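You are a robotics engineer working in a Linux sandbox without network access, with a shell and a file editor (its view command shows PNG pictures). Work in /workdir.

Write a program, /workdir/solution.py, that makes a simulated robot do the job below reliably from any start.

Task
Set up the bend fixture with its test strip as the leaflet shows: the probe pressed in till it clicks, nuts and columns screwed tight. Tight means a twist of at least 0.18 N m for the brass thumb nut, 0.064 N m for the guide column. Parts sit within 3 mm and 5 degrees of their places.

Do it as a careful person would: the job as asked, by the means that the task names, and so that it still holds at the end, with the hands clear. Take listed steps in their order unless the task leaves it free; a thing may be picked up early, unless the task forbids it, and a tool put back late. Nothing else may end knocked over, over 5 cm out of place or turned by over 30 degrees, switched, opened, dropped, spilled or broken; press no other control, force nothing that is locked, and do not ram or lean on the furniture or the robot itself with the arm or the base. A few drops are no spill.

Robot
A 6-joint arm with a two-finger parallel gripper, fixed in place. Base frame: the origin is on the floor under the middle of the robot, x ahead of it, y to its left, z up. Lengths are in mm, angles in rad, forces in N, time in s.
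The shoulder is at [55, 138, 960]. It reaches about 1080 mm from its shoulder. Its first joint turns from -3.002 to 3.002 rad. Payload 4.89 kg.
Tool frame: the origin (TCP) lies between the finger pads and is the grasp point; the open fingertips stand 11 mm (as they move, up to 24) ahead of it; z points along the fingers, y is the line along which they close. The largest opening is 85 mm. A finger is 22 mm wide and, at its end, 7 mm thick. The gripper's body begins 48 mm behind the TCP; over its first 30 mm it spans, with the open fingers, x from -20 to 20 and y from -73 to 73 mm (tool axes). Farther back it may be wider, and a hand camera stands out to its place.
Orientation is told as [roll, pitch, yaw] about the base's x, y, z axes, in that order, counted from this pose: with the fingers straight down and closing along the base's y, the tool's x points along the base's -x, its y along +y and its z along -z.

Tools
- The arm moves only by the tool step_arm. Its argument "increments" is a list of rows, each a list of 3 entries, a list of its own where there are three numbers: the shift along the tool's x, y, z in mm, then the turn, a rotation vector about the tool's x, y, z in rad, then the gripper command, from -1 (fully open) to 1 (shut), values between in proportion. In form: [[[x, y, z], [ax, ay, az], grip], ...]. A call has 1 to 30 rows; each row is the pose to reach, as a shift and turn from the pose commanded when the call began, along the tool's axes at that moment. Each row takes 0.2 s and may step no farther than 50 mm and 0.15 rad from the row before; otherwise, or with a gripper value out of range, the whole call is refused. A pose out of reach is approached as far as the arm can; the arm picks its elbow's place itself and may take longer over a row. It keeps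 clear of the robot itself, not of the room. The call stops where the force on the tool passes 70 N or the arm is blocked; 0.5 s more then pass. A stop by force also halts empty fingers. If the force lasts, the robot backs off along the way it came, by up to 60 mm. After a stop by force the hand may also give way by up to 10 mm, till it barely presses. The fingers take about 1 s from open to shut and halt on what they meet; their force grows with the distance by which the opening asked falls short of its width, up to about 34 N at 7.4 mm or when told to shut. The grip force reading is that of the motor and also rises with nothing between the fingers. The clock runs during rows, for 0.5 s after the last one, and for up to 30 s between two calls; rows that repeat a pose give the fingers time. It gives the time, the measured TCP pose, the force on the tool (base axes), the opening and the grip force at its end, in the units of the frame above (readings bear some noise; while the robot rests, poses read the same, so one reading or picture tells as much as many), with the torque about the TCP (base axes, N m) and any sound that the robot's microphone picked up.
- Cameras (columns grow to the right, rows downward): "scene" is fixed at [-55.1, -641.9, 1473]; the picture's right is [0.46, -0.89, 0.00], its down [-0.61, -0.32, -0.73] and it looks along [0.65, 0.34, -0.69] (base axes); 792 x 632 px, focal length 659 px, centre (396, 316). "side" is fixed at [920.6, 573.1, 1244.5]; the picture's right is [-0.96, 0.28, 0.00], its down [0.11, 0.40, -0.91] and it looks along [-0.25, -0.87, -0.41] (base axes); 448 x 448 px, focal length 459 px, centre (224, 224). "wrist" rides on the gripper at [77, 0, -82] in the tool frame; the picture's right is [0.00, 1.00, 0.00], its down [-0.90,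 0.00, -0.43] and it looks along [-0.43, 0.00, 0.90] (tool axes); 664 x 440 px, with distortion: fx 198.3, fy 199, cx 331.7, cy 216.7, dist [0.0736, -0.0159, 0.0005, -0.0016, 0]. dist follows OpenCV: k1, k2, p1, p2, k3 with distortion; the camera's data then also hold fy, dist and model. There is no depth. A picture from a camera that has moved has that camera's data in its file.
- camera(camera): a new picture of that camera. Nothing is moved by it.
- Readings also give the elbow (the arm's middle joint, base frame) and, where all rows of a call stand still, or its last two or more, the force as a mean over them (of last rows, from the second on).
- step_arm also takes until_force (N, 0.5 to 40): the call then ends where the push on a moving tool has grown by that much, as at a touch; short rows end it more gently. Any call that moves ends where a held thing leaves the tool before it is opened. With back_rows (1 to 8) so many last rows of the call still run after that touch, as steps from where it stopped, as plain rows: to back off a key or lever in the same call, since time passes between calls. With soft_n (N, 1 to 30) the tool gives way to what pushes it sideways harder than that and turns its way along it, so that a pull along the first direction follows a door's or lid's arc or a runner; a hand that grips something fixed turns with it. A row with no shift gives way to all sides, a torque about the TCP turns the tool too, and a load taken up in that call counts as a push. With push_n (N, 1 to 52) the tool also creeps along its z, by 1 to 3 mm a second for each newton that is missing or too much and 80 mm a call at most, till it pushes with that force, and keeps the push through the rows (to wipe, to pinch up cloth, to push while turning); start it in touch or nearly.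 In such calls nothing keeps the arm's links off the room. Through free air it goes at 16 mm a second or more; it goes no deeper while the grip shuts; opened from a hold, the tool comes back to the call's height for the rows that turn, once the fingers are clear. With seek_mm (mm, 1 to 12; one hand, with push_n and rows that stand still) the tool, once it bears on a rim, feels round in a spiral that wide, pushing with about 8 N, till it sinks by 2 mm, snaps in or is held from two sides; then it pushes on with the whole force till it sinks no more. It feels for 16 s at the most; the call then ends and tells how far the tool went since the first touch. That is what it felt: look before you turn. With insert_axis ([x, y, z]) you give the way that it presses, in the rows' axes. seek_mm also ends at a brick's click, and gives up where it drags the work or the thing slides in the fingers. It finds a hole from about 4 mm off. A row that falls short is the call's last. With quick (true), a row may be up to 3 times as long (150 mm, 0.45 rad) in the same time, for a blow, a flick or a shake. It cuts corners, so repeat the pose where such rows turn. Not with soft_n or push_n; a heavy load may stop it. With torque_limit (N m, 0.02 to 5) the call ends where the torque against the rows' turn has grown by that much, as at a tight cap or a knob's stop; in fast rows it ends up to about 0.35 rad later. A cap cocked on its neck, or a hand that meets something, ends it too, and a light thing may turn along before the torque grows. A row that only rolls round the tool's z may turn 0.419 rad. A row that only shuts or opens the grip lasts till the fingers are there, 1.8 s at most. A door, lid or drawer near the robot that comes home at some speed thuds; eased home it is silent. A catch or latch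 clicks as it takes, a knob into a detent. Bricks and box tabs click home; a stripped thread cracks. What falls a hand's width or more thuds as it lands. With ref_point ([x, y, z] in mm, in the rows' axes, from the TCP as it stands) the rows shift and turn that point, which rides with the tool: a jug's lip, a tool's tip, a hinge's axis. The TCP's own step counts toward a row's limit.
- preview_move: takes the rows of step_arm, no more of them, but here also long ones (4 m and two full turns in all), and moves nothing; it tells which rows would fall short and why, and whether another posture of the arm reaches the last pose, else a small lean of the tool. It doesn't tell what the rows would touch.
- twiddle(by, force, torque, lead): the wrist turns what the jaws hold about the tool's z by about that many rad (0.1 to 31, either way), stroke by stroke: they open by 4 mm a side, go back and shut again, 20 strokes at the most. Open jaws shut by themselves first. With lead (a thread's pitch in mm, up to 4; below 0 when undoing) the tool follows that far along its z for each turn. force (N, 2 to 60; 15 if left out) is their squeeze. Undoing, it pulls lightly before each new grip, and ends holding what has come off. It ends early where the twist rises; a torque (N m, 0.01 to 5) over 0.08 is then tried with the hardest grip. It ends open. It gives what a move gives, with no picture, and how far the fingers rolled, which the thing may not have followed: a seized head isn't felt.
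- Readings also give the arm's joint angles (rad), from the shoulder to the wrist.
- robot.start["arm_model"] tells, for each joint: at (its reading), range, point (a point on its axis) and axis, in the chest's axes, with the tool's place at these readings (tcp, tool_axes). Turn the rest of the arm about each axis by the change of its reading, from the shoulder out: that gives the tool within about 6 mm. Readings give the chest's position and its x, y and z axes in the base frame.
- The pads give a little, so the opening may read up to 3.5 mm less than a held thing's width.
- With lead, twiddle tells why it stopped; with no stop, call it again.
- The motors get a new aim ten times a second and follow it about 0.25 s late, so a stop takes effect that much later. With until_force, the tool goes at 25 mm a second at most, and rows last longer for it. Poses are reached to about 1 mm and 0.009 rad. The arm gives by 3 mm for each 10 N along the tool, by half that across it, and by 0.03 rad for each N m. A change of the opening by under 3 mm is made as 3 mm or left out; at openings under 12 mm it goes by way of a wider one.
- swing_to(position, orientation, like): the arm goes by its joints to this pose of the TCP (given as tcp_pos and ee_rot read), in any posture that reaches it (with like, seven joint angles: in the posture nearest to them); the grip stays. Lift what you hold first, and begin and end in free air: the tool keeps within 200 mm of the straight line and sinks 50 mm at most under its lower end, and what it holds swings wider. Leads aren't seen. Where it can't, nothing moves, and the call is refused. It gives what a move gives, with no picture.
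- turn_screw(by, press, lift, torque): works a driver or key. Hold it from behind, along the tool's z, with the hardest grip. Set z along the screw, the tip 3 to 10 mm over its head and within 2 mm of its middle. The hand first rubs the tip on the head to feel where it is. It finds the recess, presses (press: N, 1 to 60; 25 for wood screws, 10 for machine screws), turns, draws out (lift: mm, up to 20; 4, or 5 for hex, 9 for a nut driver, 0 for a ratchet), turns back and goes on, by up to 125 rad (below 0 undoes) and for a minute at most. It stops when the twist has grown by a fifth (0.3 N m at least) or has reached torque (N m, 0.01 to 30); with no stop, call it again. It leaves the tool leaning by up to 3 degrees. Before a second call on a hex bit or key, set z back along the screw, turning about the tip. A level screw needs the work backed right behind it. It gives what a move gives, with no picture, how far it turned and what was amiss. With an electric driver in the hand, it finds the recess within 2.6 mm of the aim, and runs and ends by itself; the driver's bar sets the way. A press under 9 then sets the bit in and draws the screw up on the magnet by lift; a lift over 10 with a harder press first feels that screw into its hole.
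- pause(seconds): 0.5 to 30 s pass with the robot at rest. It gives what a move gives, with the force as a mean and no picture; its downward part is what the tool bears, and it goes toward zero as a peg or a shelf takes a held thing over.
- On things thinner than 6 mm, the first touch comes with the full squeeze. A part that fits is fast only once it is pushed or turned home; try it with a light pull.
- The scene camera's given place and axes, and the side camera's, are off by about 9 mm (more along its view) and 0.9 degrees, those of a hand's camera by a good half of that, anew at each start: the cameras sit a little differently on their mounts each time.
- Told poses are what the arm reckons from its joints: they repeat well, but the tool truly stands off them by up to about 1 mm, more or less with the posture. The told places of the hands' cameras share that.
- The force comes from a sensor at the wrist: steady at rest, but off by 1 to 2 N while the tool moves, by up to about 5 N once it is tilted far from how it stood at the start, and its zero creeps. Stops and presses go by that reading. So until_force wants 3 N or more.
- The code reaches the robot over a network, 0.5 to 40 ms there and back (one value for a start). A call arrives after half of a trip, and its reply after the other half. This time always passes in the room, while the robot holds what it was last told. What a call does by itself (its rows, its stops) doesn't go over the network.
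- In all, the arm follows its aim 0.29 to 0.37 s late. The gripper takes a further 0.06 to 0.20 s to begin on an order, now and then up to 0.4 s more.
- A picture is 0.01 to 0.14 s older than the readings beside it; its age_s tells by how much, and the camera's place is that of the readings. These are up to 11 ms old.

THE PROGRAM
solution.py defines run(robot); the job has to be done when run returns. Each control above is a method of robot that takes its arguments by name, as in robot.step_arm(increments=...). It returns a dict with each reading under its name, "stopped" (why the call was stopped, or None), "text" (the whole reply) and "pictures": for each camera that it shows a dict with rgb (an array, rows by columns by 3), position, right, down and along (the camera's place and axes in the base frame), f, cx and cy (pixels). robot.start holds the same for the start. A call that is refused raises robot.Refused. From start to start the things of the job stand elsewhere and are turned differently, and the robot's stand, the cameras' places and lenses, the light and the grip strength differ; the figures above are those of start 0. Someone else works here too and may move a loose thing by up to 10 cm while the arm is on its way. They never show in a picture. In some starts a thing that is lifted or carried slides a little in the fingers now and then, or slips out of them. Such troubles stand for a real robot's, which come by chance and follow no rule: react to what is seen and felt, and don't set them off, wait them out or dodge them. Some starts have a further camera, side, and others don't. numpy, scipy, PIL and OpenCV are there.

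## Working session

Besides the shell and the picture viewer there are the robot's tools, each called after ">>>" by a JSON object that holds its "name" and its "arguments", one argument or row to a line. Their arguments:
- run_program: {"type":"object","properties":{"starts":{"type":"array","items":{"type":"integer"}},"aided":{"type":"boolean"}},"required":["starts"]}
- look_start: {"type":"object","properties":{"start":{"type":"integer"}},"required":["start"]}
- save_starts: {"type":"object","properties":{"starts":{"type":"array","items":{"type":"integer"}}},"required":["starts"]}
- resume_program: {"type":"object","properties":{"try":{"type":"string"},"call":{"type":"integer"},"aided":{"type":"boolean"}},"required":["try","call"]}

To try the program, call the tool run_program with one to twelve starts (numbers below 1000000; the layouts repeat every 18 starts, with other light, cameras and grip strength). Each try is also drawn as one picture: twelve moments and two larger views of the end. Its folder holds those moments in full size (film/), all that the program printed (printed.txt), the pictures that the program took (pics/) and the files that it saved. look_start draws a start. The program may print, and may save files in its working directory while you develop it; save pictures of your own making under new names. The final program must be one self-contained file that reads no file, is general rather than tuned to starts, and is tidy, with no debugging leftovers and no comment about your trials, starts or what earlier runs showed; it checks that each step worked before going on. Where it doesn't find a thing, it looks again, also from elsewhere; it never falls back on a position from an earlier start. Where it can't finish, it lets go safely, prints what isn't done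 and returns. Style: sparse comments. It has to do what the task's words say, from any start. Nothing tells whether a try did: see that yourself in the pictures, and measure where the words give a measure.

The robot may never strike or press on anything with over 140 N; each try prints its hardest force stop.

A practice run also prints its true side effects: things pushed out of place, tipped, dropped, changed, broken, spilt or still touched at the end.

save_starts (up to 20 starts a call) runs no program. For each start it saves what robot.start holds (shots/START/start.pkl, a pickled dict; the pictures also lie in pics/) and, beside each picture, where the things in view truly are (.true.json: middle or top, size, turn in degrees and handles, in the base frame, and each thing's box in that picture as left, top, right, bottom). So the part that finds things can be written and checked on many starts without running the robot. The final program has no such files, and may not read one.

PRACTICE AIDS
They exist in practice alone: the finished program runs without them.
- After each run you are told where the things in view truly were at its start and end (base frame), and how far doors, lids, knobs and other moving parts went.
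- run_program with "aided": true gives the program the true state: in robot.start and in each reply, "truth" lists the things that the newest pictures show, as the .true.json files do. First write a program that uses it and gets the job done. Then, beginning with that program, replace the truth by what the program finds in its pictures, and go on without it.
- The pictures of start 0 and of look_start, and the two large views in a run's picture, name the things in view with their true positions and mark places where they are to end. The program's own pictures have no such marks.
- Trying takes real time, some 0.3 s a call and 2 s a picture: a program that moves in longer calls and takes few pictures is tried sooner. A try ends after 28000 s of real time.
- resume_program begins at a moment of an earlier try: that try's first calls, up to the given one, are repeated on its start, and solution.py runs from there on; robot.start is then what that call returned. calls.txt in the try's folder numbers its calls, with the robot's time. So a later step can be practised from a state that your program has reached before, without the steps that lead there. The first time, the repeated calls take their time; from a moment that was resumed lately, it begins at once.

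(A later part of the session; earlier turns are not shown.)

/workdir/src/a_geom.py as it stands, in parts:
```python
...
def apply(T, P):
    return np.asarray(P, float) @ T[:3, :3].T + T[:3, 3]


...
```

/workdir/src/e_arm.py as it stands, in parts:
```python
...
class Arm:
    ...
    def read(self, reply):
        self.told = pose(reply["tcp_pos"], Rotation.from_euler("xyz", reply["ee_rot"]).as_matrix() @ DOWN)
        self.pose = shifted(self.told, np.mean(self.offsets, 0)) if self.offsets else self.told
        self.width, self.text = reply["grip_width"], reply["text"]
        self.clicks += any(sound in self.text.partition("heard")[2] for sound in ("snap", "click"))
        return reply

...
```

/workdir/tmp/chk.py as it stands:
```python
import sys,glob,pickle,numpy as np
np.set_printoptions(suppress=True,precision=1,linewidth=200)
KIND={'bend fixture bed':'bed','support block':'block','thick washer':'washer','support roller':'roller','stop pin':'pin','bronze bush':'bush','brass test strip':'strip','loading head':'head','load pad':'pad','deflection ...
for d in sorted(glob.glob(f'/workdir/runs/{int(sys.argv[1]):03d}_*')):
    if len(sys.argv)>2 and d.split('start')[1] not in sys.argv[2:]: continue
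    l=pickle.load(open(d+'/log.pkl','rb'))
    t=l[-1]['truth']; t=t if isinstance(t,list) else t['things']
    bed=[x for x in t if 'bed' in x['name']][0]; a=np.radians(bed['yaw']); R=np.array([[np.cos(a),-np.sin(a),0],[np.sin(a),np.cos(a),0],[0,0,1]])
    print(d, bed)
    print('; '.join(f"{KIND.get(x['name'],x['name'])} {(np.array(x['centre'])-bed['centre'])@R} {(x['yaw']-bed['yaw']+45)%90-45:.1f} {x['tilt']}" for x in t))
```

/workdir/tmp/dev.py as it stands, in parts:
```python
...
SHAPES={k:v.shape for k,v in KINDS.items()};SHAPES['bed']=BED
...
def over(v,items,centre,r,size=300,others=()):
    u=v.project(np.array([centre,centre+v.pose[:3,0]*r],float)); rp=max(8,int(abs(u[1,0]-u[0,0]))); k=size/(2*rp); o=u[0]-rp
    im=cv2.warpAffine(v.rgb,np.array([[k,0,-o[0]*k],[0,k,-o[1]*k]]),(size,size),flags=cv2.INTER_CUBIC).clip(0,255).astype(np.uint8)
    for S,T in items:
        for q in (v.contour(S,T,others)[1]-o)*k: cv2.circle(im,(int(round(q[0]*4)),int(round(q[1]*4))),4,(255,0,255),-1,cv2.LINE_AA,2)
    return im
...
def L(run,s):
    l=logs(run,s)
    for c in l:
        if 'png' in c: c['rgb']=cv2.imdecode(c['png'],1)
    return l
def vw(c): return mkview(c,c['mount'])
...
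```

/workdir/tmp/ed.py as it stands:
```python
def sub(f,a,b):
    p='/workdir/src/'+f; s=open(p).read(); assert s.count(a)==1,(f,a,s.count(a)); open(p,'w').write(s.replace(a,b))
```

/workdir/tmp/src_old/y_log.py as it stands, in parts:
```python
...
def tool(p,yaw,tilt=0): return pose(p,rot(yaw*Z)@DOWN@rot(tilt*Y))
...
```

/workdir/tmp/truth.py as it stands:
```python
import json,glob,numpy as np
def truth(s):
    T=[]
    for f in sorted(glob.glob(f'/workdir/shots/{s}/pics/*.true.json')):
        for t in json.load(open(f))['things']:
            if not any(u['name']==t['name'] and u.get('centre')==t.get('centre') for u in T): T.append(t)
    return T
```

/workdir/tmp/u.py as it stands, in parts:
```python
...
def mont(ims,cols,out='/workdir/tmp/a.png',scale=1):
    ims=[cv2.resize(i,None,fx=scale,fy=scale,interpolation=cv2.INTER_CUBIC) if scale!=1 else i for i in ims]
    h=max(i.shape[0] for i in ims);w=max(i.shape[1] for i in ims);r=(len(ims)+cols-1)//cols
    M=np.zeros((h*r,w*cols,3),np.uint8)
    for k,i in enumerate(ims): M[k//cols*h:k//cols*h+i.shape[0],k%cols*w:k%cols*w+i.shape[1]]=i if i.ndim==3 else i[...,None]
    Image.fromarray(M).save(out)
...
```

>>> {"name": "run_program", "arguments": {
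  "starts": [36,37,39,40,41,43,44,45,47,49,51,53],
  "aided": true
}}

```text
start 36: the program ran to its end; ended at 1365 s after 580 calls; force stops 0; side effects: none; picture: runs/015_start36/film.png
truly, at the start (base frame, mm): bend fixture bed middle [661.0, -314.0, 763.0], turned -135.0 degrees; support block middle [985.0, -219.0, 759.0], turned -110.0 degrees; thick washer middle [775.0, -75.0, 755.0], turned -141.0 degrees; support roller middle [850.0, -273.0, 749.0], turned -129.0 degrees; stop pin middle [813.0, -121.0, 778.0], turned -141.0 degrees; bronze bush middle [857.0, -84.0, 760.0], turned -141.0 degrees; support block middle [287.0, -445.0, 761.0], turned 60.0 degrees; thick washer middle [439.0, -430.0, 755.0], turned -135.0 degrees; support roller middle [309.0, -544.0, 752.0], turned 143.0 degrees; stop pin middle [481.0, -472.0, 778.0], turned -135.0 degrees; bronze bush middle [440.0, -513.0, 760.0], turned -135.0 degrees; brass test strip middle [929.0, -134.0, 756.0], turned -141.0 degrees; loading head middle [442.0, -674.0, 758.0], turned 49.0 degrees; load pad middle [608.0, -541.0, 752.0], turned 158.0 degrees; deflection probe middle [1000.0, -60.0, 750.0], turned 35.0 degrees; brass thumb nut middle [818.0, -39.0, 756.0], turned -141.0 degrees
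truly, at the end (base frame, mm): bend fixture bed middle [661.0, -314.0, 763.0], turned -135.0 degrees; support block middle [710.0, -265.0, 775.0], turned 45.0 degrees; thick washer middle [729.0, -245.0, 771.0], turned -147.0 degrees; support roller middle [630.0, -348.0, 789.0], turned -134.0 degrees; stop pin middle [710.0, -265.0, 788.0], turned -150.0 degrees; bronze bush middle [626.0, -279.0, 829.0], turned -165.0 degrees; support block middle [611.0, -365.0, 775.0], turned -135.0 degrees; thick washer middle [593.0, -384.0, 771.0], turned -109.0 degrees; support roller middle [693.0, -283.0, 789.0], turned 45.0 degrees; stop pin middle [611.0, -364.0, 788.0], turned -120.0 degrees; bronze bush middle [696.0, -348.0, 829.0], turned -121.0 degrees; brass test strip middle [660.0, -315.0, 797.0], turned -135.0 degrees; loading head middle [661.0, -314.0, 815.0], turned 45.0 degrees; load pad middle [661.0, -314.0, 832.0], turned 173.0 degrees; deflection probe middle [661.0, -314.0, 772.0], turned -75.0 degrees; brass thumb nut middle [729.0, -245.0, 783.0], turned -144.0 degrees
t904 Trying again: the strip is not in its place.
t1365 The bend fixture is set up.

start 37: the program ran to its end; ended at 1367 s after 554 calls; force stops 0; side effects: none; picture: runs/015_start37/film.png
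truly, at the start (base frame, mm): bend fixture bed middle [661.0, -314.0, 763.0], turned -135.0 degrees; support block middle [734.0, -2.0, 761.0], turned 85.0 degrees; thick washer middle [776.0, -89.0, 755.0], turned -129.0 degrees; support roller middle [634.0, -130.0, 749.0], turned 89.0 degrees; stop pin middle [822.0, -127.0, 778.0], turned -129.0 degrees; bronze bush middle [859.0, -82.0, 760.0], turned -129.0 degrees; support block middle [545.0, -243.0, 755.0], turned -32.0 degrees; thick washer middle [438.0, -427.0, 755.0], turned -134.0 degrees; support roller middle [498.0, -339.0, 749.0], turned 141.0 degrees; stop pin middle [481.0, -469.0, 778.0], turned -134.0 degrees; bronze bush middle [440.0, -511.0, 760.0], turned -134.0 degrees; brass test strip middle [939.0, -117.0, 756.0], turned -129.0 degrees; loading head middle [312.0, -628.0, 755.0], turned -143.0 degrees; load pad middle [417.0, -690.0, 752.0], turned 144.0 degrees; deflection probe middle [907.0, -256.0, 750.0], turned -120.0 degrees; brass thumb nut middle [811.0, -45.0, 756.0], turned -129.0 degrees
truly, at the end (base frame, mm): bend fixture bed middle [661.0, -314.0, 763.0], turned -135.0 degrees; support block middle [712.0, -264.0, 775.0], turned 45.0 degrees; thick washer middle [729.0, -245.0, 771.0], turned -137.0 degrees; support roller middle [693.0, -282.0, 789.0], turned -135.0 degrees; stop pin middle [712.0, -264.0, 788.0], turned -126.0 degrees; bronze bush middle [626.0, -280.0, 829.0], turned -166.0 degrees; support block middle [611.0, -365.0, 775.0], turned -135.0 degrees; thick washer middle [592.0, -383.0, 771.0], turned -161.0 degrees; support roller middle [630.0, -347.0, 789.0], turned -135.0 degrees; stop pin middle [611.0, -365.0, 788.0], turned -120.0 degrees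; bronze bush middle [696.0, -349.0, 829.0], turned -121.0 degrees; brass test strip middle [661.0, -314.0, 797.0], turned -135.0 degrees; loading head middle [661.0, -315.0, 815.0], turned -135.0 degrees; load pad middle [660.0, -315.0, 832.0], turned 172.0 degrees; deflection probe middle [661.0, -314.0, 772.0], turned -130.0 degrees; brass thumb nut middle [730.0, -246.0, 783.0], turned -177.0 degrees
t765 Trying again: a part slipped from the fingers.
t1367 The bend fixture is set up.

start 39: the program ran to its end; ended at 1325 s after 537 calls; force stops 0; side effects: none; picture: runs/015_start39/film.png
truly, at the start (base frame, mm): bend fixture bed middle [661.0, -244.0, 763.0], turned -135.0 degrees; support block middle [844.0, 155.0, 761.0], turned -138.0 degrees; thick washer middle [778.0, 0.0, 755.0], turned -146.0 degrees; support roller middle [984.0, 38.0, 749.0], turned 97.0 degrees; stop pin middle [812.0, -50.0, 778.0], turned -146.0 degrees; bronze bush middle [860.0, -17.0, 760.0], turned -146.0 degrees; support block middle [371.0, -315.0, 761.0], turned -31.0 degrees; thick washer middle [439.0, -359.0, 755.0], turned -135.0 degrees; support roller middle [277.0, -459.0, 749.0], turned 57.0 degrees; stop pin middle [481.0, -401.0, 778.0], turned -135.0 degrees; bronze bush middle [440.0, -442.0, 760.0], turned -135.0 degrees; brass test strip middle [926.0, -74.0, 756.0], turned -146.0 degrees; loading head middle [561.0, -659.0, 755.0], turned 16.0 degrees; load pad middle [526.0, -358.0, 752.0], turned 142.0 degrees; deflection probe middle [843.0, -257.0, 750.0], turned 76.0 degrees; brass thumb nut middle [825.0, 31.0, 756.0], turned -146.0 degrees
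truly, at the end (base frame, mm): bend fixture bed middle [661.0, -244.0, 763.0], turned -135.0 degrees; support block middle [712.0, -193.0, 775.0], turned 45.0 degrees; thick washer middle [730.0, -175.0, 771.0], turned -140.0 degrees; support roller middle [694.0, -211.0, 789.0], turned -135.0 degrees; stop pin middle [712.0, -194.0, 788.0], turned -164.0 degrees; bronze bush middle [626.0, -209.0, 829.0], turned -163.0 degrees; support block middle [611.0, -294.0, 775.0], turned -135.0 degrees; thick washer middle [592.0, -313.0, 771.0], turned -136.0 degrees; support roller middle [629.0, -276.0, 789.0], turned -133.0 degrees; stop pin middle [611.0, -294.0, 788.0], turned -118.0 degrees; bronze bush middle [696.0, -278.0, 829.0], turned -107.0 degrees; brass test strip middle [662.0, -243.0, 797.0], turned -135.0 degrees; loading head middle [661.0, -243.0, 815.0], turned 45.0 degrees; load pad middle [661.0, -244.0, 832.0], turned 96.0 degrees; deflection probe middle [661.0, -244.0, 772.0], turned 150.0 degrees; brass thumb nut middle [730.0, -175.0, 783.0], turned -166.0 degrees
t1325 The bend fixture is set up.

start 40: the program ran to its end; ended at 2590 s after 1271 calls; force stops 0; side effects: none; picture: runs/015_start40/film.png
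truly, at the start (base frame, mm): bend fixture bed middle [767.0, -279.0, 763.0], turned -135.0 degrees; support block middle [948.0, -216.0, 755.0], turned 126.0 degrees; thick washer middle [896.0, -42.0, 755.0], turned -137.0 degrees; support roller middle [873.0, -132.0, 749.0], turned -174.0 degrees; stop pin middle [937.0, -86.0, 778.0], turned -137.0 degrees; bronze bush middle [980.0, -47.0, 760.0], turned -137.0 degrees; support block middle [707.0, -163.0, 755.0], turned 23.0 degrees; thick washer middle [544.0, -395.0, 755.0], turned -135.0 degrees; support roller middle [624.0, -213.0, 749.0], turned 171.0 degrees; stop pin middle [587.0, -437.0, 778.0], turned -135.0 degrees; bronze bush middle [546.0, -478.0, 760.0], turned -135.0 degrees; brass test strip middle [1054.0, -93.0, 756.0], turned -137.0 degrees; loading head middle [428.0, -599.0, 755.0], turned -92.0 degrees; load pad middle [608.0, -386.0, 752.0], turned -101.0 degrees; deflection probe middle [735.0, -80.0, 750.0], turned -129.0 degrees; brass thumb nut middle [938.0, -4.0, 756.0], turned -137.0 degrees
truly, at the end (base frame, mm): bend fixture bed middle [767.0, -279.0, 763.0], turned -135.0 degrees; support block middle [817.0, -230.0, 775.0], turned 45.0 degrees; thick washer middle [836.0, -210.0, 771.0], turned -143.0 degrees; support roller middle [801.0, -248.0, 789.0], turned -135.0 degrees; stop pin middle [816.0, -226.0, 789.0], turned -146.0 degrees; bronze bush middle [980.0, -47.0, 760.0], turned -137.0 degrees; support block middle [717.0, -329.0, 775.0], turned -135.0 degrees; thick washer middle [698.0, -348.0, 771.0], turned -135.0 degrees; support roller middle [735.0, -310.0, 789.0], turned -135.0 degrees; stop pin middle [718.0, -329.0, 788.0], turned -92.0 degrees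; bronze bush middle [546.0, -478.0, 760.0], turned -135.0 degrees; brass test strip middle [793.0, -262.0, 803.0], turned 45.0 degrees; loading head middle [428.0, -599.0, 755.0], turned -92.0 degrees; load pad middle [608.0, -386.0, 752.0], turned -101.0 degrees; deflection probe middle [767.0, -279.0, 773.0], turned -85.0 degrees; brass thumb nut middle [836.0, -211.0, 783.0], turned -165.0 degrees
t295 Trying again: the block did not go in.
t993 Trying again: a part slipped from the fingers.
t1024 Trying again: a part slipped from the fingers.
t1104 Trying again: the strip is not in its place.
t1308 Trying again: the strip did not go in.
t1380 Trying again: a part slipped from the fingers.
t1415 Trying again: a part slipped from the fingers.
t1577 Trying again: the column did not get tight.
t1672 Trying again: the column did not get tight.
t1714 Trying again: the fingers did not close on the column as they should.
t1733 Trying again: there is no way to grasp the column.
t2066 Trying again: no column was found.
t2151 Trying again: no column was found.
t2237 Trying again: no column was found.
t2322 Trying again: no column was found.
t2409 Trying again: no column was found.
t2494 Trying again: no column was found.
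t2580 Stopped: no column was found. Not fitted: column, head, bush, bush, pad.

start 41: the program ran to its end; ended at 1286 s after 511 calls; force stops 0; side effects: none; picture: runs/015_start41/film.png
truly, at the start (base frame, mm): bend fixture bed middle [732.0, -314.0, 763.0], turned -135.0 degrees; support block middle [1003.0, 80.0, 755.0], turned -62.0 degrees; thick washer middle [847.0, -92.0, 755.0], turned -135.0 degrees; support roller middle [771.0, -57.0, 752.0], turned 92.0 degrees; stop pin middle [890.0, -134.0, 778.0], turned -135.0 degrees; bronze bush middle [931.0, -93.0, 760.0], turned -135.0 degrees; support block middle [631.0, -201.0, 755.0], turned -83.0 degrees; thick washer middle [509.0, -430.0, 755.0], turned -135.0 degrees; support roller middle [622.0, -672.0, 752.0], turned -139.0 degrees; stop pin middle [552.0, -472.0, 778.0], turned -135.0 degrees; bronze bush middle [511.0, -513.0, 760.0], turned -135.0 degrees; brass test strip middle [1006.0, -136.0, 756.0], turned -135.0 degrees; loading head middle [389.0, -496.0, 761.0], turned 52.0 degrees; load pad middle [618.0, -478.0, 752.0], turned 108.0 degrees; deflection probe middle [789.0, -89.0, 753.0], turned -156.0 degrees; brass thumb nut middle [887.0, -52.0, 756.0], turned -135.0 degrees
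truly, at the end (base frame, mm): bend fixture bed middle [732.0, -314.0, 763.0], turned -135.0 degrees; support block middle [782.0, -264.0, 775.0], turned 45.0 degrees; thick washer middle [801.0, -245.0, 771.0], turned -71.0 degrees; support roller middle [700.0, -347.0, 789.0], turned -134.0 degrees; stop pin middle [782.0, -264.0, 788.0], turned -149.0 degrees; bronze bush middle [767.0, -349.0, 829.0], turned -150.0 degrees; support block middle [682.0, -365.0, 775.0], turned -135.0 degrees; support roller middle [765.0, -282.0, 789.0], turned 45.0 degrees; stop pin middle [682.0, -365.0, 788.0], turned -120.0 degrees; bronze bush middle [697.0, -280.0, 829.0], turned -106.0 degrees; brass test strip middle [732.0, -314.0, 797.0], turned -135.0 degrees; loading head middle [732.0, -315.0, 815.0], turned 45.0 degrees; load pad middle [732.0, -314.0, 832.0], turned 122.0 degrees; deflection probe middle [732.0, -314.0, 772.0], turned 149.0 degrees; brass thumb nut middle [800.0, -246.0, 783.0], turned -164.0 degrees; guide column middle [697.0, -280.0, 802.0], turned -146.0 degrees
t1286 The bend fixture is set up.

start 43: the program ran to its end; ended at 1304 s after 522 calls; force stops 0; side effects: none; picture: runs/015_start43/film.png
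truly, at the start (base frame, mm): bend fixture bed middle [626.0, -209.0, 763.0], turned -135.0 degrees; support block middle [729.0, 114.0, 761.0], turned -58.0 degrees; thick washer middle [741.0, 14.0, 755.0], turned -135.0 degrees; support roller middle [962.0, -57.0, 755.0], turned 23.0 degrees; stop pin middle [783.0, -28.0, 778.0], turned -135.0 degrees; bronze bush middle [824.0, 13.0, 760.0], turned -135.0 degrees; support block middle [441.0, -211.0, 755.0], turned 142.0 degrees; thick washer middle [403.0, -324.0, 755.0], turned -135.0 degrees; support roller middle [470.0, -138.0, 749.0], turned 116.0 degrees; stop pin middle [445.0, -366.0, 778.0], turned -135.0 degrees; bronze bush middle [404.0, -407.0, 760.0], turned -135.0 degrees; brass test strip middle [900.0, -30.0, 756.0], turned -135.0 degrees; loading head middle [286.0, -496.0, 755.0], turned -167.0 degrees; load pad middle [494.0, -378.0, 758.0], turned 59.0 degrees; deflection probe middle [868.0, 138.0, 750.0], turned 10.0 degrees; brass thumb nut middle [781.0, 54.0, 756.0], turned -135.0 degrees
truly, at the end (base frame, mm): bend fixture bed middle [626.0, -209.0, 763.0], turned -135.0 degrees; support block middle [676.0, -158.0, 775.0], turned 45.0 degrees; thick washer middle [695.0, -140.0, 771.0], turned -93.0 degrees; support roller middle [658.0, -177.0, 789.0], turned 45.0 degrees; stop pin middle [676.0, -158.0, 788.0], turned -150.0 degrees; bronze bush middle [591.0, -174.0, 829.0], turned -151.0 degrees; support block middle [575.0, -259.0, 775.0], turned -135.0 degrees; thick washer middle [557.0, -277.0, 771.0], turned -155.0 degrees; support roller middle [594.0, -240.0, 789.0], turned -135.0 degrees; stop pin middle [575.0, -258.0, 788.0], turned -120.0 degrees; bronze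 bush middle [661.0, -243.0, 829.0], turned -106.0 degrees; brass test strip middle [625.0, -208.0, 797.0], turned -135.0 degrees; loading head middle [626.0, -209.0, 815.0], turned -135.0 degrees; load pad middle [626.0, -209.0, 832.0], turned 89.0 degrees; deflection probe middle [626.0, -209.0, 772.0], turned -9.0 degrees; brass thumb nut middle [694.0, -140.0, 783.0], turned -133.0 degrees
t1304 The bend fixture is set up.

start 44: the program ran to its end; ended at 1233 s after 495 calls; force stops 0; side effects: none; picture: runs/015_start44/film.png
truly, at the start (base frame, mm): bend fixture bed middle [661.0, -314.0, 763.0], turned -135.0 degrees; support block middle [962.0, 18.0, 758.0], turned 0.0 degrees; thick washer middle [768.0, -67.0, 755.0], turned -138.0 degrees; support roller middle [992.0, -187.0, 752.0], turned 164.0 degrees; stop pin middle [808.0, -112.0, 778.0], turned -138.0 degrees; bronze bush middle [851.0, -73.0, 760.0], turned -138.0 degrees; support block middle [327.0, -598.0, 758.0], turned 91.0 degrees; thick washer middle [439.0, -430.0, 755.0], turned -135.0 degrees; support roller middle [429.0, -327.0, 749.0], turned -166.0 degrees; stop pin middle [481.0, -472.0, 778.0], turned -135.0 degrees; bronze bush middle [440.0, -513.0, 760.0], turned -135.0 degrees; brass test strip middle [924.0, -121.0, 756.0], turned -138.0 degrees; loading head middle [571.0, -473.0, 755.0], turned 48.0 degrees; load pad middle [403.0, -684.0, 752.0], turned 134.0 degrees; deflection probe middle [702.0, -142.0, 750.0], turned 73.0 degrees; brass thumb nut middle [810.0, -30.0, 756.0], turned -138.0 degrees
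truly, at the end (base frame, mm): bend fixture bed middle [661.0, -314.0, 763.0], turned -135.0 degrees; support block middle [712.0, -264.0, 775.0], turned 45.0 degrees; thick washer middle [730.0, -245.0, 771.0], turned -140.0 degrees; support roller middle [694.0, -281.0, 789.0], turned -135.0 degrees; stop pin middle [711.0, -264.0, 788.0], turned -149.0 degrees; bronze bush middle [626.0, -280.0, 829.0], turned -166.0 degrees; support block middle [611.0, -365.0, 775.0], turned -135.0 degrees; thick washer middle [593.0, -382.0, 771.0], turned 179.0 degrees; support roller middle [630.0, -347.0, 789.0], turned -134.0 degrees; stop pin middle [611.0, -365.0, 788.0], turned -120.0 degrees; bronze bush middle [696.0, -349.0, 829.0], turned -121.0 degrees; brass test strip middle [661.0, -314.0, 797.0], turned -135.0 degrees; loading head middle [661.0, -315.0, 815.0], turned 45.0 degrees; load pad middle [660.0, -315.0, 832.0], turned 164.0 degrees; deflection probe middle [661.0, -314.0, 772.0], turned 134.0 degrees; brass thumb nut middle [730.0, -246.0, 783.0], turned -164.0 degrees
t1233 The bend fixture is set up.

start 45: the program ran to its end; ended at 1288 s after 549 calls; force stops 0; side effects: none; picture: runs/015_start45/film.png
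truly, at the start (base frame, mm): bend fixture bed middle [626.0, -209.0, 763.0], turned -135.0 degrees; support block middle [715.0, -57.0, 755.0], turned -54.0 degrees; thick washer middle [741.0, 22.0, 755.0], turned -135.0 degrees; support roller middle [586.0, 13.0, 749.0], turned -179.0 degrees; stop pin middle [784.0, -20.0, 778.0], turned -135.0 degrees; bronze bush middle [824.0, 22.0, 760.0], turned -135.0 degrees; support block middle [268.0, -363.0, 761.0], turned -88.0 degrees; thick washer middle [400.0, -324.0, 755.0], turned -135.0 degrees; support roller middle [441.0, -291.0, 752.0], turned -74.0 degrees; stop pin middle [443.0, -367.0, 778.0], turned -135.0 degrees; bronze bush middle [402.0, -408.0, 760.0], turned -135.0 degrees; brass test strip middle [900.0, -21.0, 756.0], turned -135.0 degrees; loading head middle [454.0, -597.0, 758.0], turned -54.0 degrees; load pad middle [292.0, -496.0, 752.0], turned -117.0 degrees; deflection probe middle [836.0, -79.0, 756.0], turned 76.0 degrees; brass thumb nut middle [780.0, 62.0, 756.0], turned -135.0 degrees
truly, at the end (base frame, mm): bend fixture bed middle [626.0, -209.0, 763.0], turned -135.0 degrees; support block middle [575.0, -259.0, 775.0], turned -135.0 degrees; thick washer middle [695.0, -140.0, 771.0], turned -73.0 degrees; support roller middle [658.0, -177.0, 789.0], turned -135.0 degrees; stop pin middle [676.0, -158.0, 788.0], turned -150.0 degrees; bronze bush middle [591.0, -174.0, 829.0], turned -152.0 degrees; support block middle [676.0, -158.0, 775.0], turned 45.0 degrees; thick washer middle [557.0, -278.0, 771.0], turned 173.0 degrees; support roller middle [593.0, -241.0, 789.0], turned 45.0 degrees; stop pin middle [576.0, -259.0, 788.0], turned -120.0 degrees; bronze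 bush middle [660.0, -243.0, 829.0], turned -106.0 degrees; brass test strip middle [625.0, -208.0, 797.0], turned -135.0 degrees; loading head middle [625.0, -208.0, 815.0], turned 45.0 degrees; load pad middle [625.0, -208.0, 832.0], turned -72.0 degrees; deflection probe middle [626.0, -209.0, 772.0], turned 131.0 degrees; brass thumb nut middle [694.0, -140.0, 783.0], turned -156.0 degrees
t696 Trying again: a part slipped from the fingers.
t1288 The bend fixture is set up.

start 47: the program ran to its end; ended at 1314 s after 552 calls; force stops 0; side effects: none; picture: runs/015_start47/film.png
truly, at the start (base frame, mm): bend fixture bed middle [697.0, -279.0, 763.0], turned -135.0 degrees; support block middle [867.0, 128.0, 760.0], turned -144.0 degrees; thick washer middle [805.0, -41.0, 755.0], turned -133.0 degrees; support roller middle [663.0, -96.0, 749.0], turned 168.0 degrees; stop pin middle [849.0, -82.0, 778.0], turned -133.0 degrees; bronze bush middle [889.0, -40.0, 760.0], turned -133.0 degrees; support block middle [518.0, -251.0, 755.0], turned -26.0 degrees; thick washer middle [474.0, -394.0, 755.0], turned -135.0 degrees; support roller middle [439.0, -315.0, 752.0], turned -37.0 degrees; stop pin middle [516.0, -437.0, 778.0], turned -135.0 degrees; bronze bush middle [475.0, -478.0, 760.0], turned -135.0 degrees; brass test strip middle [966.0, -80.0, 756.0], turned -133.0 degrees; loading head middle [524.0, -676.0, 758.0], turned -52.0 degrees; load pad middle [426.0, -640.0, 752.0], turned 35.0 degrees; deflection probe middle [935.0, 71.0, 753.0], turned 47.0 degrees; brass thumb nut middle [844.0, 0.0, 756.0], turned -133.0 degrees
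truly, at the end (base frame, mm): bend fixture bed middle [696.0, -279.0, 763.0], turned -135.0 degrees; support block middle [747.0, -229.0, 775.0], turned 45.0 degrees; support roller middle [665.0, -311.0, 789.0], turned -135.0 degrees; stop pin middle [746.0, -230.0, 788.0], turned -149.0 degrees; bronze bush middle [662.0, -245.0, 829.0], turned -150.0 degrees; support block middle [647.0, -329.0, 775.0], turned -135.0 degrees; thick washer middle [628.0, -347.0, 771.0], turned -114.0 degrees; support roller middle [729.0, -247.0, 789.0], turned 45.0 degrees; stop pin middle [647.0, -329.0, 788.0], turned -120.0 degrees; bronze bush middle [731.0, -314.0, 829.0], turned -106.0 degrees; brass test strip middle [697.0, -279.0, 797.0], turned -135.0 degrees; loading head middle [697.0, -279.0, 815.0], turned 45.0 degrees; load pad middle [697.0, -279.0, 832.0], turned 81.0 degrees; deflection probe middle [696.0, -279.0, 772.0], turned 151.0 degrees; brass thumb nut middle [765.0, -210.0, 783.0], turned -158.0 degrees; guide column middle [662.0, -244.0, 802.0], turned -146.0 degrees
t1314 The bend fixture is set up.

start 49: the program ran to its end; ended at 1854 s after 681 calls; force stops 0; side effects: none; picture: runs/015_start49/film.png
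truly, at the start (base frame, mm): bend fixture bed middle [767.0, -279.0, 763.0], turned -135.0 degrees; support block middle [945.0, -198.0, 759.0], turned -97.0 degrees; thick washer middle [869.0, -37.0, 755.0], turned -138.0 degrees; support roller middle [1114.0, -104.0, 755.0], turned -80.0 degrees; stop pin middle [909.0, -81.0, 778.0], turned -138.0 degrees; bronze bush middle [952.0, -42.0, 760.0], turned -138.0 degrees; support block middle [489.0, -619.0, 758.0], turned -173.0 degrees; thick washer middle [544.0, -395.0, 755.0], turned -135.0 degrees; support roller middle [395.0, -595.0, 749.0], turned 53.0 degrees; stop pin middle [587.0, -437.0, 778.0], turned -135.0 degrees; bronze bush middle [546.0, -478.0, 760.0], turned -135.0 degrees; brass test strip middle [1026.0, -89.0, 756.0], turned -138.0 degrees; loading head middle [658.0, -498.0, 761.0], turned -62.0 degrees; load pad middle [686.0, -636.0, 752.0], turned -141.0 degrees; deflection probe middle [1076.0, 59.0, 750.0], turned 22.0 degrees; brass thumb nut middle [910.0, 1.0, 756.0], turned -138.0 degrees
truly, at the end (base frame, mm): bend fixture bed middle [767.0, -279.0, 763.0], turned -135.0 degrees; support block middle [718.0, -330.0, 775.0], turned -135.0 degrees; thick washer middle [836.0, -211.0, 771.0], turned -168.0 degrees; support roller middle [736.0, -311.0, 789.0], turned -134.0 degrees; stop pin middle [817.0, -229.0, 788.0], turned -154.0 degrees; bronze bush middle [733.0, -245.0, 829.0], turned -150.0 degrees; support block middle [817.0, -229.0, 775.0], turned 45.0 degrees; support roller middle [800.0, -247.0, 789.0], turned -134.0 degrees; stop pin middle [718.0, -329.0, 788.0], turned -135.0 degrees; bronze bush middle [802.0, -314.0, 829.0], turned -105.0 degrees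; brass test strip middle [767.0, -278.0, 797.0], turned -135.0 degrees; loading head middle [768.0, -280.0, 815.0], turned -135.0 degrees; load pad middle [768.0, -280.0, 832.0], turned -121.0 degrees; deflection probe middle [767.0, -279.0, 773.0], turned -123.0 degrees; brass thumb nut middle [836.0, -211.0, 783.0], turned -165.0 degrees; guide column middle [733.0, -245.0, 802.0], turned -156.0 degrees
t450 Trying again: the block did not go in.
t460 Trying again: there is no way to grasp the block.
t662 Trying again: the block did not go in.
t685 Trying again: there is no way to grasp the block.
t1854 The bend fixture is set up.

start 51: the program ran to its end; ended at 1422 s after 589 calls; force stops 0; side effects: none; picture: runs/015_start51/film.png
truly, at the start (base frame, mm): bend fixture bed middle [661.0, -315.0, 763.0], turned -135.0 degrees; support block middle [666.0, -105.0, 755.0], turned 105.0 degrees; thick washer middle [795.0, -83.0, 755.0], turned -135.0 degrees; support roller middle [867.0, -284.0, 749.0], turned 107.0 degrees; stop pin middle [837.0, -125.0, 778.0], turned -135.0 degrees; bronze bush middle [878.0, -84.0, 760.0], turned -135.0 degrees; support block middle [258.0, -450.0, 759.0], turned -137.0 degrees; thick washer middle [438.0, -430.0, 755.0], turned -135.0 degrees; support roller middle [479.0, -361.0, 749.0], turned 21.0 degrees; stop pin middle [481.0, -472.0, 778.0], turned -135.0 degrees; bronze bush middle [440.0, -513.0, 760.0], turned -135.0 degrees; brass test strip middle [954.0, -127.0, 756.0], turned -135.0 degrees; loading head middle [558.0, -520.0, 761.0], turned -21.0 degrees; load pad middle [305.0, -590.0, 752.0], turned -135.0 degrees; deflection probe middle [755.0, -13.0, 756.0], turned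 -26.0 degrees; brass thumb nut middle [835.0, -43.0, 756.0], turned -135.0 degrees
truly, at the end (base frame, mm): bend fixture bed middle [661.0, -315.0, 763.0], turned -135.0 degrees; support block middle [611.0, -365.0, 775.0], turned -135.0 degrees; thick washer middle [730.0, -246.0, 771.0], turned -148.0 degrees; support roller middle [693.0, -283.0, 789.0], turned -134.0 degrees; stop pin middle [711.0, -264.0, 788.0], turned -149.0 degrees; bronze bush middle [626.0, -280.0, 829.0], turned -167.0 degrees; support block middle [711.0, -264.0, 775.0], turned 45.0 degrees; support roller middle [628.0, -346.0, 789.0], turned 45.0 degrees; stop pin middle [611.0, -364.0, 788.0], turned -120.0 degrees; bronze bush middle [696.0, -349.0, 829.0], turned -121.0 degrees; brass test strip middle [660.0, -314.0, 797.0], turned -135.0 degrees; loading head middle [661.0, -314.0, 815.0], turned 45.0 degrees; load pad middle [661.0, -314.0, 832.0], turned -8.0 degrees; deflection probe middle [661.0, -315.0, 772.0], turned -71.0 degrees; brass thumb nut middle [730.0, -246.0, 783.0], turned -158.0 degrees; guide column middle [627.0, -280.0, 802.0], turned -167.0 degrees
t182 Trying again: a part slipped from the fingers.
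t1367 Trying again: a part slipped from the fingers.
t1422 The bend fixture is set up.

start 53: the program ran to its end; ended at 1300 s after 500 calls; force stops 0; side effects: none; picture: runs/015_start53/film.png
truly, at the start (base frame, mm): bend fixture bed middle [555.0, -279.0, 763.0], turned -135.0 degrees; support block middle [872.0, 73.0, 755.0], turned -36.0 degrees; thick washer middle [670.0, -56.0, 755.0], turned -135.0 degrees; support roller middle [606.0, -35.0, 752.0], turned 90.0 degrees; stop pin middle [713.0, -99.0, 778.0], turned -135.0 degrees; bronze bush middle [754.0, -58.0, 760.0], turned -135.0 degrees; support block middle [213.0, -385.0, 761.0], turned 87.0 degrees; thick washer middle [332.0, -394.0, 755.0], turned -135.0 degrees; support roller middle [268.0, -331.0, 753.0], turned -106.0 degrees; stop pin middle [375.0, -437.0, 778.0], turned -135.0 degrees; bronze bush middle [334.0, -478.0, 760.0], turned -135.0 degrees; brass test strip middle [829.0, -101.0, 756.0], turned -135.0 degrees; loading head middle [496.0, -479.0, 755.0], turned 27.0 degrees; load pad middle [361.0, -370.0, 752.0], turned -56.0 degrees; deflection probe middle [542.0, -52.0, 750.0], turned -162.0 degrees; brass thumb nut middle [710.0, -17.0, 756.0], turned -135.0 degrees
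truly, at the end (base frame, mm): bend fixture bed middle [555.0, -279.0, 763.0], turned -135.0 degrees; support block middle [605.0, -229.0, 775.0], turned 45.0 degrees; thick washer middle [624.0, -210.0, 771.0], turned -70.0 degrees; support roller middle [587.0, -246.0, 789.0], turned -133.0 degrees; stop pin middle [605.0, -229.0, 788.0], turned -150.0 degrees; bronze bush middle [520.0, -244.0, 829.0], turned -165.0 degrees; support block middle [505.0, -329.0, 775.0], turned -135.0 degrees; thick washer middle [487.0, -348.0, 771.0], turned 161.0 degrees; support roller middle [523.0, -312.0, 789.0], turned -135.0 degrees; stop pin middle [505.0, -329.0, 788.0], turned -105.0 degrees; bronze bush middle [590.0, -314.0, 829.0], turned -105.0 degrees; brass test strip middle [554.0, -279.0, 797.0], turned -135.0 degrees; loading head middle [555.0, -279.0, 815.0], turned 45.0 degrees; load pad middle [555.0, -279.0, 832.0], turned -42.0 degrees; deflection probe middle [555.0, -279.0, 772.0], turned 138.0 degrees; brass thumb nut middle [624.0, -210.0, 783.0], turned -149.0 degrees
t1300 The bend fixture is set up.
```

```bash
cd /workdir; cp -r src tmp/src_r15; cat > tmp/nt.sh <<'E'
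#!/bin/bash
# nt.sh RUN START from-time to-time [width]
awk -v a=$3 -v b=$4 '{t=$2; sub("t","",t); t+=0} t>=a && t<=b' /workdir/runs/$(printf %03d $1)_start$2/notes.txt | sed -E 's/^ +//; s/step_arm //; s/; the commanded pose now.*//; s/the force on the tool changed by as much as was asked/force/; s/the tool went since the first touch/went/; s/it sank and bears again, or is held from two sides/sank-or-held/; s/stopped in row/row/; s/ M\[[^]]*\]//; s/  +/ /g; s/'"'"'//g; s/, /,/g' | cut -c1-${5:-150}
E
chmod +x tmp/nt.sh; tmp/nt.sh 15 40 150 345; echo ......; tmp/nt.sh 15 40 975 1125
```

```text
82 t155 width 40.0 off [ 0.16 0.5 -0.26]
85 t162 hold 0.31 0.11 [ 0.45 0.05 -2.5 ] -1.5
85 t162 drift [ 0.04 -0.31 0.16]
#88 t167.3 {until_force: 5.0} p[732.7,-313.4,800.5] F[-0.2,0.1,-2.0] w40.0 row 15: force
88 t167 touch 11.6
#89 t168.5 {until_force: 5.0} p[732.7,-313.4,800.5] F[0.0,0.2,-2.0] w40.0 row 3: force
89 t168 touch 11.6
#90 t174.9 {push_n: 8,seek_mm: 3} p[732.9,-314.0,800.5] F[-0.1,-0.41,3.81] w40.0 went: [0.1,-0.6,-0.2] | row 3: sank-or-held
90 t175 seek 11.6
#91 t182.1 {push_n: 8,seek_mm: 3} p[732.0,-314.0,800.6] F[-1.14,0.68,3.93] w40.0 went: [-1.1,0.0,0.0] | row 3: sank-or-held
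91 t182 seek 11.7
#92 t198.3 {push_n: 20,seek_mm: 3} p[731.5,-314.8,799.6] F[0.05,0.13,5.61] w40.0 went: [-0.5,-0.7,-0.7] | row 3: sank-or-held
92 t198 seek 10.7
95 t202 hold 0.25 0.09 [-0.14 0.07 -1.67] -0.7
95 t202 drift [-0.14 -0.13 0.18]
#98 t206.9 {until_force: 5.0} p[732.5,-313.8,800.5] F[0.6,-0.1,-1.9] w40.0 row 14: force
98 t207 touch 13.0
#99 t208.1 {until_force: 5.0} p[732.5,-313.8,800.5] F[0.2,-0.1,-1.8] w40.0 row 4: force
99 t208 touch 13.0
#100 t218.6 {push_n: 8,seek_mm: 4} p[732.9,-313.8,799.4] F[-0.04,-0.53,3.92] w40.0 went: [0.1,0.1,-1.0] | row 3: sank-or-held
100 t219 seek 11.9
#101 t235.9 {push_n: 8,seek_mm: 4} p[732.9,-314.5,799.1] F[-0.67,-1.12,4.01] w40.0 went: [0.1,-0.6,-0.3]
101 t236 seek 11.6
#102 t252.8 {push_n: 20,seek_mm: 4} p[730.6,-313.8,798.9] F[-0.88,-1.8,4.36] w40.0 went: [-2.2,0.5,-0.1]
102 t253 seek 11.4
#103 t254.7 {} p[730.1,-313.6,822.6] F[-1.8,-10.4,-7.7] w40.0 
105 t256 hold 0.18 0.0 [-0.94 0.07 -1.37] -2.8
105 t256 drift [-0.1 -0.04 0.18]
#108 t261.7 {until_force: 5.0} p[732.2,-313.8,799.3] F[0.0,-0.3,-1.9] w40.0 row 15: force
108 t262 touch 11.8
#109 t262.9 {until_force: 5.0} p[732.2,-313.8,799.3] F[0.5,-0.6,-2.2] w40.0 row 3: force
109 t263 touch 11.8
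#110 t280.2 {push_n: 8,seek_mm: 5} p[732.5,-314.2,798.1] F[0.63,-1.05,3.68] w40.0 went: [0.2,-0.2,-1.1]
110 t280 seek 10.6
#111 t286.9 {push_n: 8,seek_mm: 5} p[732.3,-314.7,798.0] F[-0.35,-1.71,4.49] w40.0 went: [-0.2,-0.5,-0.1] | row 3: sank-or-held
111 t287 seek 10.5
#112 t293.1 {push_n: 20,seek_mm: 5} p[731.8,-314.6,797.6] F[-0.25,-0.32,4.5] w40.0 went: [-0.4,0.0,-0.3] | row 3: sank-or-held
112 t293 seek 10.1
113 t295 !! Trying again: the block did not go in.
116 t299 hold 0.22 0.04 [ 1.08 0.16 -1.71] -0.0
#118 t301.0 {} p[717.3,-139.9,777.6] F[1.7,2.1,13.2] w40.0 
#119 t302.0 {until_force: 5.0} p[717.1,-140.0,777.6] F[-0.7,-0.3,-0.9] w40.0 row 3: force
119 t302 set down 10.1
125 t308 inspect block 0.66 0.42 10.6mm 0.6deg
125 t308 move 0.6 True 0 0 54
127 t315 hover 0.66 0.66 0.3mm 0.3deg
132 t321 width 40.0 off [-1.12 0.26 -0.29]
135 t326 hold 0.66 -0.01 [ 0.89 -0.11 -1.14] 0.7
135 t326 drift [ 0.24 -0.06 0.2 ]
#138 t332.6 {until_force: 5.0} p[733.8,-313.1,788.9] F[-0.4,-0.6,-2.2] w40.0 row 20: force
138 t333 touch -0.0
144 t339 verify block 0.7 [-1.08 0.3 1.24] 0.8
144 t339 == STEP block -1
148 t344 inspect block 0.63 0.31 0.7mm 0.4deg
148 t344 move 1.6 True 8 7 54
......
377 t978 inspect strip 0.65 0 0.6mm 0.1deg
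377 t978 move 3.5 True 37 38 52
379 t984 hover 0.65 0.8 0.8mm 0.4deg
384 t990 width 38.0 off [-0.37 -0.24 -0.34]
#386 t992.8 {} p[1019.9,-118.5,857.3] F[0.4,-1.2,0.4] w30.4 row 5: the held thing left the tool
386 t993 !! Trying again: a part slipped from the fingers.
391 t999 inspect strip 0.07 0 0.7mm 1.4deg
403 t1013 inspect strip 0.7 0 0.2mm 0.0deg
403 t1013 move 3.5 True 38 38 52
405 t1016 hover 0.7 0.7 0.5mm 0.4deg
410 t1021 width 38.0 off [-0.09 -0.49 -0.02]
#412 t1024.0 {} p[1036.5,-108.3,856.9] F[1.0,-1.3,0.4] w30.0 row 4: the held thing left the tool
412 t1024 !! Trying again: a part slipped from the fingers.
417 t1031 inspect strip 0.53 0 3.1mm 0.6deg
417 t1031 move 2.9 True 30 30 52
419 t1035 hover 0.53 0.51 0.6mm 0.5deg
424 t1041 width 38.0 off [-0.68 0.23 -0.24]
427 t1046 hold 0.6 0.24 [-1.88 0.23 1.12] 0.8
427 t1046 drift [0.12 0.25 0.42]
#430 t1051.0 {until_force: 5.0} p[759.1,-287.7,826.2] F[0.9,-1.8,-1.3] w38.0 row 11: force
430 t1051 touch 11.4
#431 t1052.8 {until_force: 5.0} p[759.3,-288.1,822.4] F[0.2,-2.0,0.9] w38.0 row 7: force
431 t1053 touch 7.6
#432 t1070.1 {push_n: 8,seek_mm: 3} p[760.8,-288.4,820.1] F[0.08,-2.12,6.03] w38.0 went: [1.6,-0.3,-2.2]
432 t1070 seek 5.3
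#433 t1087.0 {push_n: 8,seek_mm: 3} p[761.3,-289.4,817.9] F[-0.38,-1.64,6.3] w38.0 went: [0.9,-0.7,-2.4]
433 t1087 seek 3.1
#434 t1096.9 {push_n: 20,seek_mm: 3} p[754.6,-285.2,809.3] F[-0.81,-1.39,5.37] w38.0 went: [-6.7,4.2,-8.5]
434 t1097 seek -5.5
440 t1104 verify strip 0.25 [-0.94 -0.27 -0.07] 0.1
440 t1104 !! Trying again: the strip is not in its place.
445 t1110 inspect strip 0.23 0 1.7mm 1.7deg
457 t1123 inspect strip 0.32 0 6.5mm 4.6deg
457 t1123 move 1.0 True 14 0 52
459 t1125 hover 0.32 0.31 0.3mm 0.4deg
```

```bash
cd /workdir; for s in 36 37 39 40 41 43 44 45 47 49 51 53; do awk -v s=$s '/== STEP/{st=$5} / hold /{ if ($4<0.5 || $5>0.12) print s, st, $2,$4,$5,$6,$7,$8,$9,$10,$11}' runs/015_start$s/notes.txt; done; cat > tmp/w3.py <<'E'
exec(open('/workdir/tmp/dev.py').read())
ims=[]
for s,ns in ((40,(85,427)),(49,None)):
    l=L(15,s); g=None
    for c in l:
        if c['tag'].startswith('grip'): g=c; new=True
        if c['tag'].startswith('bring') and new and (c['n'] in ns if ns else 'block' in c['tag']):
            new=False;S=SHAPES[c['tag'].split()[1]]
            for k in (g,c):
                v=vw(k);T=v.tool@c['hold']; ims.append(over(v,[(S,T)],apply(T,S.centre),65,330))
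mont(ims[:12],4)
E
python3 tmp/w3.py
```

```text
36 probe t135 0.41 -0.01 [-0.36 0.09 0.42] -0.4  
36 nut t543 0.39 0.06 [ 1.05 0.01 -1. ] -1.7
36 roller t742 0.38 0.01 [-0.33 -0.01 0.31] 0.0  
36 roller t778 0.41 0.03 [-0.4 -0.03 -0.06] 1.1  
36 roller t802 0.43 0.0 [-0.02 0.01 0.3 ] 0.0 
36 pin t831 0.66 0.17 [ 0.22 -0.07 0.09] -3.5 
36 column t1102 0.37 0.08 [-0.31 0.16 -0.52] -0.7  
36 pad t1351 0.32 0.01 [-0.23 -0.08 0.23] -0.0  
37 washer t273 0.63 0.26 [-0.38 -0.04 -0.47] -0.9  
37 roller t733 0.42 0.05 [-0.98 -0.07 -0.07] -0.0  
37 roller t796 0.35 -0.08 [-1.13 -0.05 -1.05] 0.0  
37 pin t826 0.71 0.13 [0.38 0.06 0.17] -3.3  
37 column t1088 0.46 0.0 [-0.03 -0.03 -0.27] -0.2  
37 pad t1353 0.53 0.25 [-0.02 0.02 1.26] 0.5  
39 probe t111 0.41 0.01 [ 0.27 0.06 -0.18] -0.5 
39 roller t717 0.35 0.0 [ 0.18 -0. -0.17] -0.0 
39 roller t750 0.41 0.01 [-0.2 -0.02 0.28] 0.4  
39 roller t776 0.3 0.04 [ 0.82 -0.02 -0. ] -0.0
39 pin t805 0.67 0.16 [ 0.31 -0.05 0.3 ] -3.3
39 column t1050 0.38 0.03 [-0.63 -0.07 0.2 ] 0.2 
39 pad t1311 0.34 0.03 [-0.9 -0.05 0.66] -1.0  
40 block t162 0.31 0.11 [ 0.45 0.05 -2.5 ] -1.5
40 block t202 0.25 0.09 [-0.14 0.07 -1.67] -0.7  
40 block t256 0.18 0.0 [-0.94 0.07 -1.37] -2.8  
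40 block t299 0.22 0.04 [ 1.08 0.16 -1.71] -0.0 
40 roller t870 0.42 -0.04 [-0.02 0.05 -0.19] -0.0  
40 roller t899 0.48 0.01 [ 0.32 0.08 -0.18] 0.0 
40 strip t1046 0.6 0.24 [-1.88 0.23 1.12] 0.8  
40 strip t1134 0.19 0.05 [ 0.06 -0.08 0.89] 0.6 
40 strip t1189 0.16 0.05 [-1.05 0.03 -0.07] 3.0  
40 strip t1249 0.17 0.06 [-0.72 0.06 -0.16] 3.4  
40 strip t1315 0.17 0.04 [0.59 0.28 0. ] 4.1 
40 column t1564.8 {'by': 25, 'force': 15, 'torque': 0.12, 'lead': 1.25}
40 column t1568.8 {'by': 25, 'force': 15, 'torque': 0.12, 'lead': 1.25}
40 column t1572.8 {'by': 25, 'force': 15, 'torque': 0.12, 'lead': 1.25}
40 column t1576.8 {'by': 25, 'force': 15, 'torque': 0.12, 'lead': 1.25}
40 column t1617 0.42 0.07 [-0.67 0.01 -0.4 ] -0.8 
40 column t1656.4 {'by': 25, 'force': 15, 'torque': 0.12, 'lead': 1.25}
40 column t1660.4 {'by': 25, 'force': 15, 'torque': 0.12, 'lead': 1.25}
40 column t1664.4 {'by': 25, 'force': 15, 'torque': 0.12, 'lead': 1.25}
40 column t1668.4 {'by': 25, 'force': 15, 'torque': 0.12, 'lead': 1.25}
40 column t1672.4 {'by': 25, 'force': 15, 'torque': 0.12, 'lead': 1.25}
40 column t1819 0.28 0.0 [-0.19 -0.09 -0.55] -1.3  
40 column t1851 0.47 0.17 [ 0.15 -0.46 -0.37] 1.6 
41 probe t169 0.3 0.07 [-0.28 0.04 -1.02] -0.9  
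41 roller t726 0.34 0.05 [ 0.23 -0.13 0.25] 0.0 
41 roller t761 0.3 -0.01 [ 0.32 -0.01 0.3 ] -0.0
41 column t1020 0.34 0.03 [0.07 0.03 0.19] 0.5  
41 pad t1273 0.44 0.04 [-0.91 -0.02 0.84] -1.4  
43 block t188 0.63 0.16 [-0.52 -0.33 0.42] -0.9  
43 roller t737 0.44 -0.01 [-0.04 -0.02 0.27] -0.0  
43 column t1040 0.38 0.04 [ 0.24 -0.07 -0.19] -0.6 
43 pad t1290 0.48 0.03 [-0.46 -0.08 0.5 ] -0.1 
44 probe t111 0.79 0.16 [ 0.4 -0.11 -1.34] 3.6 
45 probe t137 0.78 0.21 [ 1.16 -0.08 -2.73] -0.9 
45 roller t757 0.37 0.04 [ 0.21 -0.07 1.35] 0.0 
45 column t1023 0.44 0.02 [-0.02 0.02 -0.26] -0.2  
45 bush t1240 0.61 0.52 [ 0.82 -0.06 3.59] 0.4 
47 probe t126 0.44 0.01 [ 0.1 -0.07 0.21] 0.5 
47 washer t288 0.46 0.02 [ 0.25 0.03 -0.12] -0.4 
47 roller t706 0.26 0.02 [-0.08 0.06 0.61] -0.0  
47 roller t785 0.34 0.07 [1.49 0.04 0.41] -0.0  
47 pin t814 0.66 0.15 [ 0.01 -0.03 0.46] -3.4 
47 column t1051 0.32 0.01 [-0.53 -0. 0.62] 0.4  
47 pad t1301 0.4 0.03 [-0.28 -0.02 0.34] 1.4  
49 probe t196 0.58 0.27 [1.15 0.13 0. ] -2.1 
49 block t334 0.28 0.15 [ 1.83 0.05 -2.31] -3.1 
49 block t392 0.25 0.09 [-0.14 -0.02 0.81] -3.6  
49 block t490 0.41 0.26 [-0.28 0. -0.54] 1.5  
49 block t546 0.35 0.1 [-2.25 0.02 1.23] -2.0  
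49 block t606 0.31 0.12 [0.59 0.02 0.79] 2.7  
49 block t670 0.35 0.19 [-0.71 -0.1 -0.14] -4.2  
49 block t729 0.71 0.46 [0.7 0.03 2.5 ] -3.3 
49 roller t1260 0.35 0.03 [-0.08 0.01 -0.2 ] -0.0 
49 roller t1299 0.39 -0.03 [-1.54 0.03 -0.53] 0.0  
49 pad t1840 0.56 0.34 [ 0. -0.03 1.92] 0.4 
51 column t1079 0.43 0.15 [0.27 0.03 0.65] -0.4  
51 head t1227 0.67 0.14 [0.24 0.15 0.19] -0.9  
51 bush t1300 0.68 0.36 [ 0.15 -0.01 1.26] 1.1 
51 pad t1403 0.3 0.17 [0.66 0. 0.65] 1.0  
53 probe t112 0.75 0.16 [ 1.01 -0.01 -1.63] 3.8 
53 roller t728 0.41 -0.01 [ 0.04 -0.03 -0.21] -0.0 
53 roller t759 0.42 -0.0 [0.19 0.02 0.26] -0.0  
53 column t1034 0.44 0.03 [-0.14 0.13 0.16] -0.1  
53 pad t1286 0.48 0.02 [-0.61 0.02 0.67] -0.1  
```

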